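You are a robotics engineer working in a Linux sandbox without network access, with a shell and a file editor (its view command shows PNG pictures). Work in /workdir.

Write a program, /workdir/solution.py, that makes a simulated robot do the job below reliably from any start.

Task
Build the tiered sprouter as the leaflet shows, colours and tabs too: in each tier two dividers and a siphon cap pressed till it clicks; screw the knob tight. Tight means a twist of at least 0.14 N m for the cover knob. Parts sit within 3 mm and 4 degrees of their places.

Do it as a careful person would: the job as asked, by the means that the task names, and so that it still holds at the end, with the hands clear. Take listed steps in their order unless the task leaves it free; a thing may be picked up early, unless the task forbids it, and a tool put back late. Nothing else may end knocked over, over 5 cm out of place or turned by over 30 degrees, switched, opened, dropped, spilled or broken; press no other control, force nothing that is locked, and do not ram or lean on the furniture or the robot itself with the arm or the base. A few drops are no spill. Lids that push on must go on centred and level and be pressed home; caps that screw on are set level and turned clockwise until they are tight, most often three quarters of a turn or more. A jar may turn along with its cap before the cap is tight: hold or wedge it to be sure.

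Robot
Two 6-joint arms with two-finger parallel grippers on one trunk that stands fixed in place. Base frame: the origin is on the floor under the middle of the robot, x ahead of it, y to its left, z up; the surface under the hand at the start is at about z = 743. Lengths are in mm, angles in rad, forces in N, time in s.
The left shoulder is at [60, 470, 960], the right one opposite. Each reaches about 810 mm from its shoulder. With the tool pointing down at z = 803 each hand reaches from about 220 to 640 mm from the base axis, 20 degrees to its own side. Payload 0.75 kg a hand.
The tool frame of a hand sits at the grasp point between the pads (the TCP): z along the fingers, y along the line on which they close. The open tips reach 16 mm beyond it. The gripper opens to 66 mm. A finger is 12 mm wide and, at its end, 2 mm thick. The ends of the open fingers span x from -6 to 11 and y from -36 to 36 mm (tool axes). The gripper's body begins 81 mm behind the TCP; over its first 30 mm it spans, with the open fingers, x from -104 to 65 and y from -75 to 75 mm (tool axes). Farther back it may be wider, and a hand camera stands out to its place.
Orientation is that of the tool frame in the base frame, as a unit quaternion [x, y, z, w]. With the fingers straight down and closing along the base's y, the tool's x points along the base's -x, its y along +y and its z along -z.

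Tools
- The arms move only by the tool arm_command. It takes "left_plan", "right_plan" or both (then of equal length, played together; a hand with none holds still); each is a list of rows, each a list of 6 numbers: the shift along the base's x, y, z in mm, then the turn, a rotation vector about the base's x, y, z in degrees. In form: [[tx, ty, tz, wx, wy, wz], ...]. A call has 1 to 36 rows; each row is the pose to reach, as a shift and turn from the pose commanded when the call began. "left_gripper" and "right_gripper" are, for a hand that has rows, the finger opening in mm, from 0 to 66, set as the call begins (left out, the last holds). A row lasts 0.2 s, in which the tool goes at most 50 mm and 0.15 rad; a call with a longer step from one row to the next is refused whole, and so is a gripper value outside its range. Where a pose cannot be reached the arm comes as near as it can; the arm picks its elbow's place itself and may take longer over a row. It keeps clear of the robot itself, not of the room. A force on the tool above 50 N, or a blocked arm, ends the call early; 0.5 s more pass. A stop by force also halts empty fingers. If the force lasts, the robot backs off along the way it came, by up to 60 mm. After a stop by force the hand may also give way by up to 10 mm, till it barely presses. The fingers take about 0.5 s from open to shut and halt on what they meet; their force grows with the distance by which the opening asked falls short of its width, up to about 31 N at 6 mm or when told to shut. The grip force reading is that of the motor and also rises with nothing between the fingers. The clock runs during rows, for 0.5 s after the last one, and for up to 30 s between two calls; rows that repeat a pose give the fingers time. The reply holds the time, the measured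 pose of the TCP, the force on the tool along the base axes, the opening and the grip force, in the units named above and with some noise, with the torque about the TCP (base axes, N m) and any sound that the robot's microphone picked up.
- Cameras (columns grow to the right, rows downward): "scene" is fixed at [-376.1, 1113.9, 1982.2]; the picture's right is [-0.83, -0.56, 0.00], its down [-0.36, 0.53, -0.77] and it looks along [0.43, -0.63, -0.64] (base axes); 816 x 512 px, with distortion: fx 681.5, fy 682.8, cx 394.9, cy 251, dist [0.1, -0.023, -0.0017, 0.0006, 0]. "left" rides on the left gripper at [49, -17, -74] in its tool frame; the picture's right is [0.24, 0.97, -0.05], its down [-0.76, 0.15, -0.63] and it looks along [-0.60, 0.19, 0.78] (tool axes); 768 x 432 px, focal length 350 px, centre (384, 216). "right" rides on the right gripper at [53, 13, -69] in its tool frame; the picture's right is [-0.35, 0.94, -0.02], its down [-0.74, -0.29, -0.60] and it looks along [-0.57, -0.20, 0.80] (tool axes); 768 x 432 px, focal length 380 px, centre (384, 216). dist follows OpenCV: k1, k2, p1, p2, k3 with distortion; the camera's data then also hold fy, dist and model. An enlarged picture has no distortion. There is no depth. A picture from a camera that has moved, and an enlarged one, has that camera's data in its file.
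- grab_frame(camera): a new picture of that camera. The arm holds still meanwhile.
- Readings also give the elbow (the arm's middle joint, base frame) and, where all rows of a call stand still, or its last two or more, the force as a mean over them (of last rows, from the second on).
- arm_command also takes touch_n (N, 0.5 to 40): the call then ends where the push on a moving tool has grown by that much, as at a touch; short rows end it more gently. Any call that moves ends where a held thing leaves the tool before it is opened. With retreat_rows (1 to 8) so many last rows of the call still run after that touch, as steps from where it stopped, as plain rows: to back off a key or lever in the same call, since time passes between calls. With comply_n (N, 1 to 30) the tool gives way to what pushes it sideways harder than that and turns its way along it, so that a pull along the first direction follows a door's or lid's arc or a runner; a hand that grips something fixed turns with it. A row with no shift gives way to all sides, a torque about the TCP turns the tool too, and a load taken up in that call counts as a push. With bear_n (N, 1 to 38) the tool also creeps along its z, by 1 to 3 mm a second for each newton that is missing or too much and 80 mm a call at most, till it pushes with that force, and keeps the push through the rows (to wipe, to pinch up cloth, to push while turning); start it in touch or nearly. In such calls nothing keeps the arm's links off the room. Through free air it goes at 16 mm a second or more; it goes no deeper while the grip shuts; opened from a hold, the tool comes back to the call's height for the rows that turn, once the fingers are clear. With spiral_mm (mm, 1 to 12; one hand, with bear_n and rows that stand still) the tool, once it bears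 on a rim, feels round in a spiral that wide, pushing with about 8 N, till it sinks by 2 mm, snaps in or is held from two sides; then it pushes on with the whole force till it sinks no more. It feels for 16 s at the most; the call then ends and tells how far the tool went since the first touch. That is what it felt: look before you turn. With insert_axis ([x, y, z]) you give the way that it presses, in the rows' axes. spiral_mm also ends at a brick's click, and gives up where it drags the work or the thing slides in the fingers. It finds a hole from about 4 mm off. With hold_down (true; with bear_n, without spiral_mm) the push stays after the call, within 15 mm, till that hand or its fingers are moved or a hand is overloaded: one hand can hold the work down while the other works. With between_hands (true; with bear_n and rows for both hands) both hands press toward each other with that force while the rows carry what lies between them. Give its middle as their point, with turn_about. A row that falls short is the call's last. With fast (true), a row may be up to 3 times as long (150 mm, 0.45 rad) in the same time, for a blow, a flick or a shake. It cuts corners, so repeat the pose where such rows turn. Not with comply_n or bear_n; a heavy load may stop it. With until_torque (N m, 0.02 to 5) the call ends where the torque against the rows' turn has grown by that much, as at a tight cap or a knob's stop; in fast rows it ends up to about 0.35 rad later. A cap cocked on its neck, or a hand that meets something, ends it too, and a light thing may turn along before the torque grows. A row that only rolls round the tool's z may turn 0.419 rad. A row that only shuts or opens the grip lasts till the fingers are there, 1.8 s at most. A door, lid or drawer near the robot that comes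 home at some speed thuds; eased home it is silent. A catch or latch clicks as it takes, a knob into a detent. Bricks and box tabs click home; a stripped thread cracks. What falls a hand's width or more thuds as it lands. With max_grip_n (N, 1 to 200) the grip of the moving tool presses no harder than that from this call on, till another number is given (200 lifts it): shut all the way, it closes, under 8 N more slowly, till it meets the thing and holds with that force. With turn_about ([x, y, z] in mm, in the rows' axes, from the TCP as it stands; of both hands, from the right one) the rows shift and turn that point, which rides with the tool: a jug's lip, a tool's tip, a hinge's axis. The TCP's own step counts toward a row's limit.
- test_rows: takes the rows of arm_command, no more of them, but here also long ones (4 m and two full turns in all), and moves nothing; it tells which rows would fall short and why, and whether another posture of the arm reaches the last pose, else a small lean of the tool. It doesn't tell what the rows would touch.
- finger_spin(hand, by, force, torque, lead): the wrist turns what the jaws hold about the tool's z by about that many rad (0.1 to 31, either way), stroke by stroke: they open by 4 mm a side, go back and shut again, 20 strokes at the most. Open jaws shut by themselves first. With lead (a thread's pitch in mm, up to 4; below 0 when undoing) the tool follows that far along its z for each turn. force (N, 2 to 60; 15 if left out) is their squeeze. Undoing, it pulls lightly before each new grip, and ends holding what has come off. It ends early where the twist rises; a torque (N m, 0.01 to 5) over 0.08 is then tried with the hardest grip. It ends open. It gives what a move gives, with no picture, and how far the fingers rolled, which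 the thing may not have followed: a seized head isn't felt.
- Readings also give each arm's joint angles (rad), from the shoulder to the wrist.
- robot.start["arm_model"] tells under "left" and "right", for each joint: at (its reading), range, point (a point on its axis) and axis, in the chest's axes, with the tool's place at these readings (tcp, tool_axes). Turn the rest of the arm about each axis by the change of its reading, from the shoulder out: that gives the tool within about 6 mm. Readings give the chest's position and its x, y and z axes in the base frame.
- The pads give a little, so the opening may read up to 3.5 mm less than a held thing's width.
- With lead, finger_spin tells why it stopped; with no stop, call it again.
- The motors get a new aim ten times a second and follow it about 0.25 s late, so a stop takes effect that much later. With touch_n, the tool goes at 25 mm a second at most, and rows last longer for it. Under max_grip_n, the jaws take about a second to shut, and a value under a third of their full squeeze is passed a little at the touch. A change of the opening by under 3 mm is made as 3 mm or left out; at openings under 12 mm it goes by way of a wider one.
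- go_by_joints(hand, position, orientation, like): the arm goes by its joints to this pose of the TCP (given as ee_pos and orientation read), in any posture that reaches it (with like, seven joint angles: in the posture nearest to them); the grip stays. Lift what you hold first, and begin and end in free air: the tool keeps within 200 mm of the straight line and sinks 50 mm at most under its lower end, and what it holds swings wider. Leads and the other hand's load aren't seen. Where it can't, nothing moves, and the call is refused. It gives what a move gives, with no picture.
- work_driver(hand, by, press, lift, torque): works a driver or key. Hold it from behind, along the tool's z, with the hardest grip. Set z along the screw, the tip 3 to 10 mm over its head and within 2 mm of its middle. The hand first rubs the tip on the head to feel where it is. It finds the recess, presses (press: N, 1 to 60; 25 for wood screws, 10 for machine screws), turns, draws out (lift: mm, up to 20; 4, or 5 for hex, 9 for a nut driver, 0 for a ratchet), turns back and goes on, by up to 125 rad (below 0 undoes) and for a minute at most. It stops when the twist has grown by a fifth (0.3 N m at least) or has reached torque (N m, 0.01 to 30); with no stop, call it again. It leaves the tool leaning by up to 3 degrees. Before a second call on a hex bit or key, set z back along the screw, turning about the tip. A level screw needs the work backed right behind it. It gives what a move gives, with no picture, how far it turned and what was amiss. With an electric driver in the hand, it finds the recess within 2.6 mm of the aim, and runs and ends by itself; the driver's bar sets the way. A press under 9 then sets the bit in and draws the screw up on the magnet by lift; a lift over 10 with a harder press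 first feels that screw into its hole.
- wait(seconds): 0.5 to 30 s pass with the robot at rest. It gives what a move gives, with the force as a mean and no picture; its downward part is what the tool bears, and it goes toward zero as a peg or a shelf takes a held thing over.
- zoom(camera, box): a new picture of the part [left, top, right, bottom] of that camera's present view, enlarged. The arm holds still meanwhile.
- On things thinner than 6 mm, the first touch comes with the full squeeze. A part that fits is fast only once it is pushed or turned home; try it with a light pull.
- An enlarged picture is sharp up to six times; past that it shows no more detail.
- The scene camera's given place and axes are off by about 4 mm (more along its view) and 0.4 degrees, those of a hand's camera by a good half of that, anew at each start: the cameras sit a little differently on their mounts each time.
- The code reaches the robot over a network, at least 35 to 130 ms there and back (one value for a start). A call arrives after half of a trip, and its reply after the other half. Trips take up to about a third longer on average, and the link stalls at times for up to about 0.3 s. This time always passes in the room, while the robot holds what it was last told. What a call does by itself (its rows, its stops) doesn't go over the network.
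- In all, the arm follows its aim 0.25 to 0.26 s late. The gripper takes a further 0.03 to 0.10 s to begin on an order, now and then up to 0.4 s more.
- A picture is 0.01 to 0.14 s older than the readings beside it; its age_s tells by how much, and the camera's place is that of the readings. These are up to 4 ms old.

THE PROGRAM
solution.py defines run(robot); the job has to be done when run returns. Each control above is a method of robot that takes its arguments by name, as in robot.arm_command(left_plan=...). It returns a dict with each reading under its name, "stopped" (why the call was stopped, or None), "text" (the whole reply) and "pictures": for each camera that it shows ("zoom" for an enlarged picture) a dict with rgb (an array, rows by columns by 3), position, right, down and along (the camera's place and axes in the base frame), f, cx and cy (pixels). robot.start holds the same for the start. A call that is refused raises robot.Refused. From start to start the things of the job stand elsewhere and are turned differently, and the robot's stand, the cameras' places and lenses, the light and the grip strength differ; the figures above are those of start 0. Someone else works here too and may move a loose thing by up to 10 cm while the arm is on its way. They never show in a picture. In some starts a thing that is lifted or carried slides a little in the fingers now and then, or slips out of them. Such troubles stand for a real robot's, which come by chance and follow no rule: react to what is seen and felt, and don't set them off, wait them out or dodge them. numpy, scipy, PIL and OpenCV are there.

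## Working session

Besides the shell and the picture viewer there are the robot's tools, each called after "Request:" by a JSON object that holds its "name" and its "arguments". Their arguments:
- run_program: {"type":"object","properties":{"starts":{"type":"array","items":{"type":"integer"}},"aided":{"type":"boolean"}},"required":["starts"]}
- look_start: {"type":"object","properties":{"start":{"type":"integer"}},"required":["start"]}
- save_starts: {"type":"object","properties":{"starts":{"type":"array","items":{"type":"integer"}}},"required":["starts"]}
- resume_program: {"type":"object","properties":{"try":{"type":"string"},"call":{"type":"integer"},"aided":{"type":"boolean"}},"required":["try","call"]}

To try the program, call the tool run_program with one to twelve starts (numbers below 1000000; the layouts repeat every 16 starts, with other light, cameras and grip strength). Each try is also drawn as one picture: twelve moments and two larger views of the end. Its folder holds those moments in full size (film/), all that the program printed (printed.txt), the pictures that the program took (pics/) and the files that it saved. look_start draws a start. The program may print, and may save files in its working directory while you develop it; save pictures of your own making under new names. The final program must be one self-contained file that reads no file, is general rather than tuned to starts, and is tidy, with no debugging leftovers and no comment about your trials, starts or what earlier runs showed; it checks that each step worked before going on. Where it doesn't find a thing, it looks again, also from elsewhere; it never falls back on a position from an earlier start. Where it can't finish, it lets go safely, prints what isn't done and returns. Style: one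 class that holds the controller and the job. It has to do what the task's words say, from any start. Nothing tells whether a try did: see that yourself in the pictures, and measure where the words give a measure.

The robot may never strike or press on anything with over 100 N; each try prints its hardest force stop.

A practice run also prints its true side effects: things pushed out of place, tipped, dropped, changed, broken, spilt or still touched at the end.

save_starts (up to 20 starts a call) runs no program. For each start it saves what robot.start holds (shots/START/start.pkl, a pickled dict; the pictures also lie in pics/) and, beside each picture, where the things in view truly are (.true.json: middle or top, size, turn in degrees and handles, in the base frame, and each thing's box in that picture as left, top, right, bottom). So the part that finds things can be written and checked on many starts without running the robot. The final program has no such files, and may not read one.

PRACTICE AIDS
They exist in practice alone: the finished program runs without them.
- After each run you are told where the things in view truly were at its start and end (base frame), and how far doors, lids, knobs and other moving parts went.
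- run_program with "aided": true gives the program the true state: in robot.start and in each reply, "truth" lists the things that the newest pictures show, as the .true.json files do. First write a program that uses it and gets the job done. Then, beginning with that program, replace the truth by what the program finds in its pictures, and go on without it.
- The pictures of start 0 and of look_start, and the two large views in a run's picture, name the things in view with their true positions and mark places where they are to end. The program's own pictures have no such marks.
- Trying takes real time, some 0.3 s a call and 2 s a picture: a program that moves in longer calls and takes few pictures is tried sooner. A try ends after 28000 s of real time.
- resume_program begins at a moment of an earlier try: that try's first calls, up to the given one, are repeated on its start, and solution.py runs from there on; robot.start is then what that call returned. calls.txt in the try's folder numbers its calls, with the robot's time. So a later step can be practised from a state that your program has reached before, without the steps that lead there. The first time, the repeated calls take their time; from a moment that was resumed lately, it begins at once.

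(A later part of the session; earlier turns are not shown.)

View /workdir/tmp/a.png

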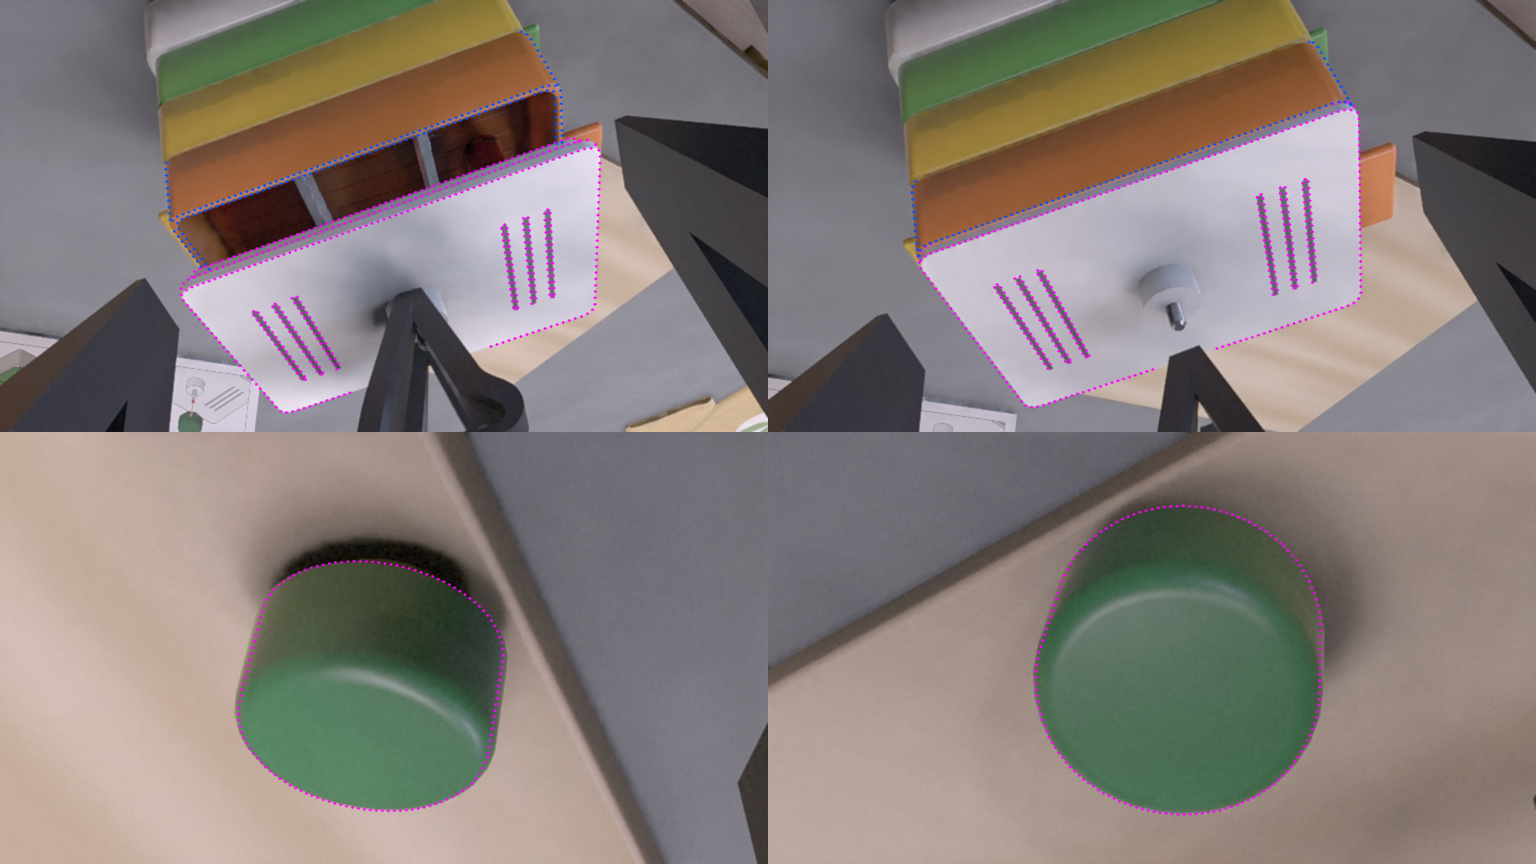

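```bash
cd /workdir && cat mk.sh && wc -l dev/*.py && cat dev/p1*.py
```

```text
#!/bin/bash
# mk.sh final | mk.sh [main code] [resume snapshot]
cd /workdir
if [ "$1" = final ]; then cat dev/p[1-9].py > solution.py; else
cat dev/p[1-9].py dev/dbg.py > solution.py
python3 - "${1:-b.build()}" "$2" >> solution.py <<'P'
import sys,os
print('MAIN =',repr(sys.argv[1])); print('RESUME =',repr(os.path.abspath(sys.argv[2]) if sys.argv[2] else None))
P
cp solution.py tmp/sol.py
fi
python3 -c "import runpy; runpy.run_path('solution.py')"
   115 dev/dbg.py
   126 dev/fit0.py
    72 dev/kin.py
   445 dev/p1.py
   434 dev/p2.py
   219 dev/p3.py
   137 dev/p4.py
   310 dev/p5.py
    89 dev/p6.py
  1947 total
"""Builds the tiered sprouter.

Wire models of the parts are fitted to the hand cameras' pictures. One Kalman filter holds the parts' poses, their
common size and the errors of both arms and cameras. One hand sets each part in while the other one watches from the
side. Lengths are in mm, angles in rad; poses are 4 x 4 matrices, and a part's origin is the middle of its underside.
"""
from types import SimpleNamespace as Record

import cv2
import numpy as np
from numpy import pi, radians
from numpy.linalg import inv, norm
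from scipy.spatial import ConvexHull
from scipy.spatial.transform import Rotation

X, Y, Z = 0, 1, 2


# ---------------------------------------------------------------- geometry

def turn(axis, angle):
    """Rotations about a coordinate axis, one for each angle."""
    pose = np.zeros(np.shape(angle) + (4, 4))
    i, j = (axis + 1) % 3, (axis + 2) % 3
    pose[..., axis, axis] = pose[..., 3, 3] = 1
    pose[..., i, i] = pose[..., j, j] = np.cos(angle)
    pose[..., j, i] = np.sin(angle)
    pose[..., i, j] = -pose[..., j, i]
    return pose


def shift(x=0., y=0., z=0.):
    """Translations, one for each set of coordinates."""
    pose = np.zeros(np.broadcast(x, y, z).shape + (4, 4)) + np.eye(4)
    pose[..., X, 3], pose[..., Y, 3], pose[..., Z, 3] = x, y, z
    return pose


def rigid(axes, position):
    u, _, vt = np.linalg.svd(axes)
    pose = shift(*position)
    pose[:3, :3] = u @ vt
    return pose


def product(*factors):
    """All products of one pose from each factor."""
    poses = np.eye(4)[None]
    for factor in factors:
        poses = (poses[:, None] @ np.reshape(factor, (-1, 4, 4))).reshape(-1, 4, 4)
    return poses


def nudged(pose, change):
    """The pose shifted by change[:3] and turned about its own origin by change[3:]."""
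    moved = pose.copy()
    moved[:3, 3] += change[:3]
    moved[:3, :3] = cv2.Rodrigues(np.array(change[3:], float))[0] @ pose[:3, :3]
    return moved


def change_between(start, end):
    return np.r_[end[:3, 3] - start[:3, 3], Rotation.from_matrix(end[:3, :3] @ start[:3, :3].T).as_rotvec()]


def apply(pose, points):
    points = np.asarray(points, float)
    offset = pose[..., None, :3, 3] if points.ndim > 1 else pose[..., :3, 3]
    return points @ np.swapaxes(pose[..., :3, :3], -1, -2) + offset


def unit(vectors):
    return vectors / np.maximum(norm(vectors, axis=-1, keepdims=True), 1e-9)


def ramp(value, zero, one):
    return np.clip((value - zero) / (one - zero), 0, 1)


def around(count):
    return np.arange(count) * 2 * pi / count


def lean(pose):
    """Angle between a pose's z axis and the upward direction."""
    return np.arccos(np.clip(pose[..., Z, Z], -1, 1))


def twists(axes, points):
    """Columns (velocity at the room's origin, spin) of unit turns about the given axes through the given points."""
    return np.vstack([np.cross(points, axes).T, axes.T])


def at_point(columns, point):
    """The same twists as columns (velocity at the point, spin)."""
    return np.vstack([columns[:3] + np.cross(columns[3:].T, point).T, columns[3:]])


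# ---------------------------------------------------------------- arms

SHOULDERS = {'left': np.array([60., 470., 960.]), 'right': np.array([60., -470., 960.])}
UPPER_ARM, FOREARM, HAND = np.hypot(300, 59.55), 300., 199.7
CROOK = np.arctan2(59.55, 300)
STRETCH = 598.
JOINT_AXES = (Z, Y, Y, X, Y, X)
LOWEST_JOINTS = np.array([-2., -1.6, .2, -1.7, .3, -2.95])
HIGHEST_JOINTS = np.array([2., 1.19, 3.05, 1.7, 2.13, 2.95])
STIFFNESS = 1e3 * np.array([43, 265, 227, 78, 37, 10])
OPEN = 66.
TIP = np.array([3.4, 0., 16.])
DOWN = turn(Y, pi)


def links(shoulder, joints):
    """Frames of the six joints and, last, of the tool."""
    q = np.moveaxis(joints, -1, 0)
    frames = [shift(*shoulder) @ turn(Z, q[0])]
    for step in (turn(Y, q[1] + CROOK), shift(z=UPPER_ARM) @ turn(Y, q[2] - CROOK - pi / 2),
                 shift(FOREARM) @ turn(X, q[3]), turn(Y, q[4]), turn(X, q[5]), turn(Y, pi / 2) @ shift(z=HAND)):
        frames.append(frames[-1] @ step)
    return frames


def joint_twists(frames):
    return twists(np.array([frame[:3, axis] for frame, axis in zip(frames, JOINT_AXES)]),
                  np.array([frame[:3, 3] for frame in frames[:6]]))


def tool_slopes(frames):
    """How each joint shifts and turns the tool."""
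    return at_point(joint_twists(frames), frames[-1][:3, 3])


def levers(frames):
    """How far the hand's weight hangs out from each joint, as a share of the most."""
    hand = apply(frames[-1], (0, 0, -140))
    arms = [frame[..., X, axis] * (frame[..., Y, 3] - hand[..., Y]) - frame[..., Y, axis] * (frame[..., X, 3] - hand[..., X])
            for frame, axis in zip(frames, JOINT_AXES)]
    return np.stack(arms, -1) / (600, 600, 300, 60, 60, 60)


def resting_lags(shoulder, joints):
    """Where each joint comes to rest against its command, having moved up and having moved down."""
    load = levers(links(shoulder, joints))
    return (1e-3 * ((-2.5, -8, -1.5, -2.5, -3.5, -3) + load * (0, 15, 0, 0, 0, 0)),
            1e-3 * ((2.5, 4, 8, 2.5, 4.5, 3) + load * (0, 48, 8, 0, 0, 0)))


def joints_for(shoulder, pose):
    """Joint angles for tool poses (as near as the arm's length allows), and the stretch that the poses ask for."""
    wrist = pose[..., :3, 3] - HAND * pose[..., :3, Z] - shoulder
    stretch = norm(wrist, axis=-1)
    span = np.clip(stretch, 20, STRETCH + 4)
    waist = np.arctan2(wrist[..., Y], wrist[..., X])
    slope = np.arctan2(norm(wrist[..., :2], axis=-1), wrist[..., Z])
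    slope -= np.arccos((UPPER_ARM ** 2 + span ** 2 - FOREARM ** 2) / (2 * UPPER_ARM * span))
    bend = np.arccos((span ** 2 - UPPER_ARM ** 2 - FOREARM ** 2) / (2 * UPPER_ARM * FOREARM))
    rest = turn(Y, pi / 2 - slope - bend) @ turn(Z, -waist) @ pose @ turn(Y, -pi / 2)
    return np.stack([waist, slope - CROOK, bend + CROOK, np.arctan2(rest[..., 1, 0], -rest[..., 2, 0]),
                     np.arccos(np.clip(rest[..., 0, 0], -1, 1)), np.arctan2(rest[..., 0, 1], rest[..., 0, 2])],
                    -1), stretch


def finger_section(depth, side):
    """Corners of a finger's cross-section at some depth from its tip, with the pad at y = 0."""
    wide = min(depth, 56)
    return [[x, side * y, TIP[Z] - depth] for x in (-1.6 - .4 * wide, 8.5 + .28 * wide)
            for y in (.08 * depth, 2.1 + .44 * wide)]


def hand_spheres(opening, camera):
    """Middles (in the tool frame) and radii of spheres that cover the fingers, the gripper's body and its cameras."""
    spheres = [[0, y, -94, 22] for y in (-60, -30, 0, 30, 60)]
    spheres += [[0, 0, -135, 36], [0, 0, -190, 42], [-78, 0, -130, 36], [*apply(camera, (0, 0, -9)), 15]]
    for side in (-1, 1):
        for depth in (0, 4, 8, 13, 19, 26, 34, 44, 56, 70):
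            corners = np.array(finger_section(depth, side)) + (0, side * opening / 2, 0)
            spheres += [[*point, 0] for point in (*corners, (corners[1] + corners[3]) / 2)]
    return np.array(spheres)


# ---------------------------------------------------------------- the parts, at their nominal size

def rounded(half_x, half_y, radius, z, x=0.):
    """Outline of a rectangle with round corners, anticlockwise from above."""
    return np.array([[x + sx * (half_x - radius) + radius * np.cos(a), sy * (half_y - radius) + radius * np.sin(a), z]
                     for k, (sx, sy) in enumerate([(1, 1), (-1, 1), (-1, -1), (1, -1)])
                     for a in np.linspace(0, pi / 2, 5) + k * pi / 2])


def circle(radius, z, x=0., count=40):
    return np.c_[x + radius * np.cos(around(count)), radius * np.sin(around(count)), np.full(count, z)]


def lathe(*profile, x=0., count=40):
    return np.vstack([circle(radius, z, x, count) for radius, z in profile])


def slab(half_x, half_y, radius, low, high, bevel, x=0.):
    """Corner points of a block with round corners and bevelled edges."""
    steps = [(bevel * (1 - np.cos(a)), bevel * (1 - np.sin(a))) for a in radians([0, 30, 60, 90])]
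    return np.vstack([rounded(half_x - inset, half_y - inset, max(radius - inset, .01), z, x)
                      for inset, rise in steps for z in (low + rise, high - rise)])


def block(xs, ys, zs):
    return np.array([[x, y, z] for x in xs for y in ys for z in zs], float)


def tray(half_x, half_y, wall, low, floor, high):
    """Floor and four walls as blocks."""
    xs, ys = (3.5 - half_x, half_x - 3.5), (3.5 - half_y, half_y - 3.5)
    return ([block((1.8 - half_x, half_x - 1.8), (1.8 - half_y, half_y - 1.8), (low, floor))]
            + [block(xs, (side * half_y, side * (half_y - wall)), (low, high)) for side in (-1, 1)]
            + [block((side * half_x, side * (half_x - wall)), ys, (low, high)) for side in (-1, 1)])


def outline(points, tone=None, sure=True):
    """The silhouette of a convex body. Edges that are not sure may be missing in a good picture."""
    return Record(points=points, closed=True, convex=True, tone=tone, sure=sure)


def border(points, tone=None, sure=True, closed=True):
    """A line on a surface, with the tone (the part's own if left out) on its left-hand side."""
    return Record(points=np.array(points, float), closed=closed, convex=False, tone=tone, sure=sure)


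def shape(name, edges, solids, margin=-.5, ridges=None, **traits):
    """A model: edges to look for, and convex solids that hide things (grown by the margin) and stand in the way."""
    faces = [np.unique(ConvexHull(points).equations.round(5), axis=0) for points in solids]
    corners = np.vstack(solids)
    return Record(name=name, edges=edges, solids=solids, margin=margin, ridges=ridges, planes=np.vstack(faces), corners=corners,
                  starts=np.cumsum([0] + [len(planes) for planes in faces[:-1]]), height=corners[:, Z].max(),
                  radius=norm(corners - (0, 0, corners[:, Z].max() / 2), axis=1).max(), **traits)


def pinches(places, tilts):
    """Poses of the fingertips with their lowest point at the places, closing along their y and tilted about it."""
    tilts = radians(tilts)
    return product(places, shift(z=5 * abs(np.sin(tilts))) @ turn(Y, tilts), DOWN)


def finger(side):
    line = np.array([[15.5, 17.1, -19], [8.2, 2.2, 16.2], [8.7, 0, 16], [-1.5, 0, 16], [-13.8, 3.3, -19]]) * (1, side, 1)
    body = np.vstack([finger_section(depth, side) for depth in (0, 56, 75)])
    return shape(f'finger {side}', [border(line[::side], closed=False)], [body], margin=1.5)


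def gripper_body(camera):
    spheres = [sphere for sphere in hand_spheres(0, camera) if sphere[3]]
    return shape('gripper', [], [sphere[:3] + block(*[(-sphere[3], sphere[3])] * 3) for sphere in spheres])


BOTH_WAYS = turn(Z, [0, pi])
UPRIGHT = np.eye(4)
TILTS = (-32, -24, -16, -8, 0, 8, 16, 24, 32)
STEM_X, SLOT_X = 50.1, 24.
LABEL = block(np.linspace(-23, 23, 9), (-59.6,), np.linspace(11, 29, 5))
TAB = block(np.linspace(80, 90, 4), np.linspace(-16, 16, 8), (35.5,))

BASE = shape(
    'base',
    [border(rounded(77.6, 57.6, 5.6, 41.6)), border(rounded(72.9, 52.9, 3, 41.6)[::-1], sure=False),
     outline(np.vstack([slab(77.3, 57.3, 6, 0, 20, 6), slab(78, 58, 6, 20, 42, 1.5)]), sure=False)],
    tray(78, 58, 5, 4, 5, 42) + [block((-72, 72), (-52, 52), (0, 4))], ridges=tray(78, 58, 5, 42, 42, 42)[1:],
    stances=[UPRIGHT], twins=BOTH_WAYS, cell=2.5, yaws=around(90)[:45], gates=(), across=5.5, gape=26.,
    grips=pinches(product(BOTH_WAYS, [shift(0, 55.3, 19), shift(75.3, 0, 19) @ turn(Z, pi / 2)], BOTH_WAYS), TILTS))
TIER = shape(
    'tier',
    [outline(slab(75, 55, 6, 7.2, 40, 1)), outline(slab(71.3, 51.3, 4, 0, 7.4, 1)),
     outline(slab(9.8, 19.8, 1.5, 31, 35, 1.5, 83), sure=False), border(circle(2, 22, STEM_X)[::-1], sure=False),
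     border(rounded(74.8, 54.8, 5.8, 39.6), 'light', False), border(rounded(72.7, 52.7, 3.7, 39.6)[::-1], 'light', False)],
    tray(75, 55, 2.4, 6, 8, 40) + [block((-71, 71), (-51, 51), (0, 8)), block((74, 93), (-20, 20), (31, 35))],
    stances=[UPRIGHT], twins=UPRIGHT[None], cell=3., yaws=around(72), gates=(6,), across=2.4, gape=22.,
    grips=pinches(product([shift(0, 53.8, 19), shift(0, -53.8, 19), shift(-73.8, 0, 19) @ turn(Z, pi / 2)], BOTH_WAYS),
                  TILTS))
COVER = shape(
    'cover',
    [outline(slab(75, 55, 6, 6, 10, .3)), border(rounded(74.9, 54.9, 6, 10), 'light'),
     border(rounded(75, 55, 6, 6), 'crease', False), outline(slab(71.3, 51.3, 4, 0, 7, .5), sure=False)]
    + [border(rounded(1, 30, .01, 10, x)[::-1], sure=False) for x in (-56, -48, -40, 40, 48, 56)],
    [np.vstack([rounded(75, 55, 6, z) for z in (6, 10)]), block((-70, 70), (-50, 50), (0, 8)),
     lathe((11, 9), (11, 21), count=12), lathe((3.2, 20), (3.2, 31), count=8)],
    ridges=tray(75, 55, 5, 10, 10, 10)[1:],
    stances=[UPRIGHT], twins=BOTH_WAYS, cell=2.5, yaws=around(90)[:45], gates=(6,), across=22., gape=42.,
    grips=pinches(turn(Z, around(16)) @ shift(z=11.5), TILTS[1:-1]))
DIVIDER = shape(
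    'divider',
    [border(rounded(2, 51.3, .01, 24)), outline(block((-2, 2), (-51.3, 51.3), (0, 24)), sure=False)],
    [block((-2, 2), (-51.3, 51.3), (0, 24))], ridges=[block((-2, 2), (-51.3, 51.3), (24,))],
    stances=[UPRIGHT], twins=BOTH_WAYS, cell=1.4, yaws=around(180)[:90], gates=(32, 18), across=4., gape=17.,
    grips=pinches(product(shift(0, (-16, 0, 16), 10), turn(Z, [-pi / 2, pi / 2])), TILTS))
CAP = shape(
    'cap',
    [outline(lathe((8, 0), (8, 17), (5, 20))), border(circle(4.3, 0), 'light'), border(circle(5, 20), 'crease'),
     border(circle(8, 17), 'crease')],
    [lathe((8, 0), (8, 17), (5, 20), count=12)],
    stances=[UPRIGHT, shift(-10, 0, 8) @ turn(Y, pi / 2), shift(z=20) @ DOWN], twins=None, cell=.8, yaws=around(24),
    gates=(12,), across=16., gape=30., grips=pinches(turn(Z, around(16)) @ shift(z=10), TILTS))
KNOB = shape(
    'knob',
    [outline(lathe((15, 3), (15, 16), (14.6, 17.5), (13.5, 18.6), (12, 19)))],
    [lathe((15, 3), (15, 17), (13, 19), count=12), lathe((9, 0), (9, 4), count=8)],
    stances=[UPRIGHT, shift(-10, 0, 15) @ turn(Y, pi / 2), shift(z=19) @ DOWN], twins=None, cell=1., yaws=around(24),
    gates=(10,), across=30., gape=48., grips=pinches(turn(Z, around(16)) @ shift(z=6), TILTS) @ shift(TIP[X]))
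FINGERS = {side: finger(side) for side in (-1, 1)}


def depth_in(model, points):
    """How far points in the model's frame lie outside its solids (a lower bound; below zero inside)."""
    heights = points @ model.planes[:, :3].T + model.planes[:, 3]
    return np.maximum.reduceat(heights, model.starts, axis=-1).min(-1)


def hidden_by(model, points, eye):
    """Which points the model's solids hide from the eye (or from an eye each); all in the model's frame."""
    normals, offsets = model.planes[:, :3], model.planes[:, 3] - model.margin
    near, far = points @ normals.T + offsets, eye @ normals.T + offsets
    crossing = near / (near - far + 1e-12)
    enters = np.maximum.reduceat(np.where(near > 0, np.where(far > 0, 2, crossing), 0), model.starts, axis=1)
    leaves = np.minimum.reduceat(np.where((near <= 0) & (far > 0), crossing, 1), model.starts, axis=1)
    return (enters < leaves).any(1)


# ---------------------------------------------------------------- pictures

HUES = {'green': (105, 22, .3), 'yellow': (46, 12, .52), 'orange': (22, 11, .52), 'red': (-3, 15, .5),
        'dark green': (115, 50, .14)}


def tone_measures(rgb, tone):
    """For each pixel: how surely it has the tone (0 to 1), and a value that drops where the tone ends."""
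    hue, saturation, value = np.moveaxis(cv2.cvtColor(np.ascontiguousarray(rgb, 'f4'), cv2.COLOR_RGB2HSV), -1, 0)
    if tone == 'white':
        return ramp(saturation, .42, .26) * ramp(value, 25, 50), .6 * np.log(value + 20) - saturation
    if tone in ('light', 'crease'):
        return np.ones_like(value), np.log(value + 10)
    if tone == 'black':
        return ramp(value, 75, 50), -np.log(value + 10)
    middle, width, least = HUES[tone]
    off = abs((hue - middle + 180) % 360 - 180)
    return (ramp(off, width + 3, width - 3) * ramp(saturation, least - .08, least + .08) * ramp(value, 12, 30),
            saturation * value / (value + 10) * ramp(off, width + 14, width - 6))


def colour_gains(pictures):
    """Gains for red, green and blue that make the nearly grey parts of the pictures grey."""
    colours = np.vstack([np.asarray(rgb, 'f4')[::6, ::6].reshape(-1, 3) for rgb in pictures])
    colours, gains = colours[(colours.min(1) > 50) & (colours.max(1) < 240)], np.ones(3, 'f4')
    for _ in range(3):
        greys = colours[(colours * gains).min(1) > .8 * (colours * gains).max(1)]
        if len(greys) > 200:
            gains = np.median(greys.mean(1, keepdims=True) / greys, 0)
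    return gains


def project(view, points):
    """Pixels and camera coordinates of points in the room."""
    local = apply(inv(view.pose), points)
    return view.centre + view.f * local[..., :2] / np.maximum(local[..., 2:], 1), local


def in_picture(view, pixels, margin=3):
    return ((pixels > margin) & (pixels < np.array(view.size) - 1 - margin)).all(-1)


def edge_points(model, eye, focal, spacing):
    """Points along the model's edges, so many pixels apart as seen from the eye: places, directions, edge numbers."""
    segments, numbers = [], []
    for number, edge in enumerate(model.edges):
        points = edge.points
        if edge.convex:
            ahead = unit(np.clip(eye, points.min(0), points.max(0)) - eye)
            right = unit(np.cross(ahead, (.3, .5, .81)))
            local = (points - eye) @ np.array([right, np.cross(ahead, right), ahead]).T
            flat = 1000 * local[:, :2] / np.maximum(local[:, 2:], .1)
            points = points[cv2.convexHull(flat.astype('f4'), clockwise=True, returnPoints=False)[:, 0]]
        pairs = np.stack([points, np.roll(points, -1, 0)], 1)[:None if edge.closed else -1]
        segments.append(pairs)
        numbers += [number] * len(pairs)
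    first, last = np.moveaxis(np.vstack(segments) - eye, 1, 0)
    lengths = norm(unit(first) - unit(last), axis=1) * focal + 1e-9
    ends = np.cumsum(lengths)
    along = np.arange(spacing / 2, ends[-1], np.clip(ends[-1] / 120, 1.5, spacing))
    i = np.searchsorted(ends, along)
    share = 1 - (ends[i] - along) / lengths[i]
    near, far = share * norm(first[i], axis=1), (1 - share) * norm(last[i], axis=1)
    steps = last[i] - first[i]
    return eye + first[i] + steps * (near / (near + far))[:, None], unit(steps), np.array(numbers)[i]


def edge_evidence(rgb, pixels, normals, tones, reach):
    """Along each outward normal, pixel by pixel: how much it looks like the end of the tone, and where exactly."""
    steps = np.arange(-reach - 6, reach + 7)
    profile = 0
    for aside in (-1.6, 0, 1.6):
        grid = (pixels + aside * normals[:, ::-1] * (1, -1))[:, None] + normals[:, None] * steps[:, None]
        profile += cv2.remap(rgb, grid.astype('f4'), None, cv2.INTER_LINEAR, borderMode=cv2.BORDER_REPLICATE) / 3

    def at(values, offset):
        return values[:, 6 + offset:7 + offset + 2 * reach]

    slope = 2 * norm(np.gradient(profile, axis=1), axis=2)
    before, here, after = at(slope, -1), at(slope, 0), at(slope, 1)
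    places = steps[6:-6] + np.clip((before - after) / (2 * np.minimum(before + after - 2 * here, -1e-3)), -.5, .5)
    sure, level = np.zeros((2,) + slope.shape)
    for tone in set(tones):
        sure[tones == tone], level[tones == tone] = tone_measures(profile[tones == tone], tone)
    drop = sum(weight * (at(level, -k) - at(level, k)) for k, weight in enumerate((.25, .25, .2, .1, .1, .1), 1))
    drop[tones == 'crease'] = abs(drop[tones == 'crease'])
    drop = np.clip(drop / np.clip(.8 * drop.max(1, keepdims=True), .12, .45), 0, 1)
    peaks = (here >= before) & (here > after)
    return peaks * here ** 2 / (here ** 2 + 50) * np.maximum(at(sure, -4), at(sure, -2)) * drop ** 2, places


def best_slide(evidence, normals, reach):
    """The shift in the picture that brings most points of an outline onto edges."""
    width = 2 * (reach // 10) + 3
    spread = cv2.blur(cv2.dilate(evidence.astype('f4'), np.ones((1, width))), (width, 1))
    slides = np.mgrid[-reach:reach + 1:2, -reach:reach + 1:2].reshape(2, -1).T
    slides = slides[norm(slides, axis=1) <= reach]
    votes = spread[np.arange(len(normals)), np.rint(slides @ normals.T).astype(int) + reach].sum(1)
    return slides[np.argmax(votes * (1 - .2 * (slides ** 2).sum(1) / reach ** 2))]


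def support(weights, normals):
    """The share of an outline that was found, weighing the direction in which least of it was found."""
    if len(weights) < 8:
        return 0.
    facing = (normals @ np.array([np.cos(around(16)[:8]), np.sin(around(16)[:8])])) ** 4
    return (weights.mean() + ((weights @ facing + weights.mean()) / (facing.sum(0) + 1)).min()) / 2


def fill_hull(image, points, value):
    hull = cv2.convexHull(np.rint(np.clip(points, -4000, 4000) * 8).astype('i4'))
    cv2.fillConvexPoly(image, hull, value, shift=3)


def from_above(view, image, low, high, cell, z):
    """The image as it would lie on the level z between two corners (x, y): rows run along x, columns along y."""
    x, y = np.meshgrid(np.arange(low[X], high[X], cell), np.arange(low[Y], high[Y], cell), indexing='ij')
    pixels = project(view, np.dstack([x, y, np.full_like(x, z)]))[0]
    return cv2.remap(image.astype('f4'), np.clip(pixels, -9, 9999).astype('f4'), None, cv2.INTER_LINEAR)
```

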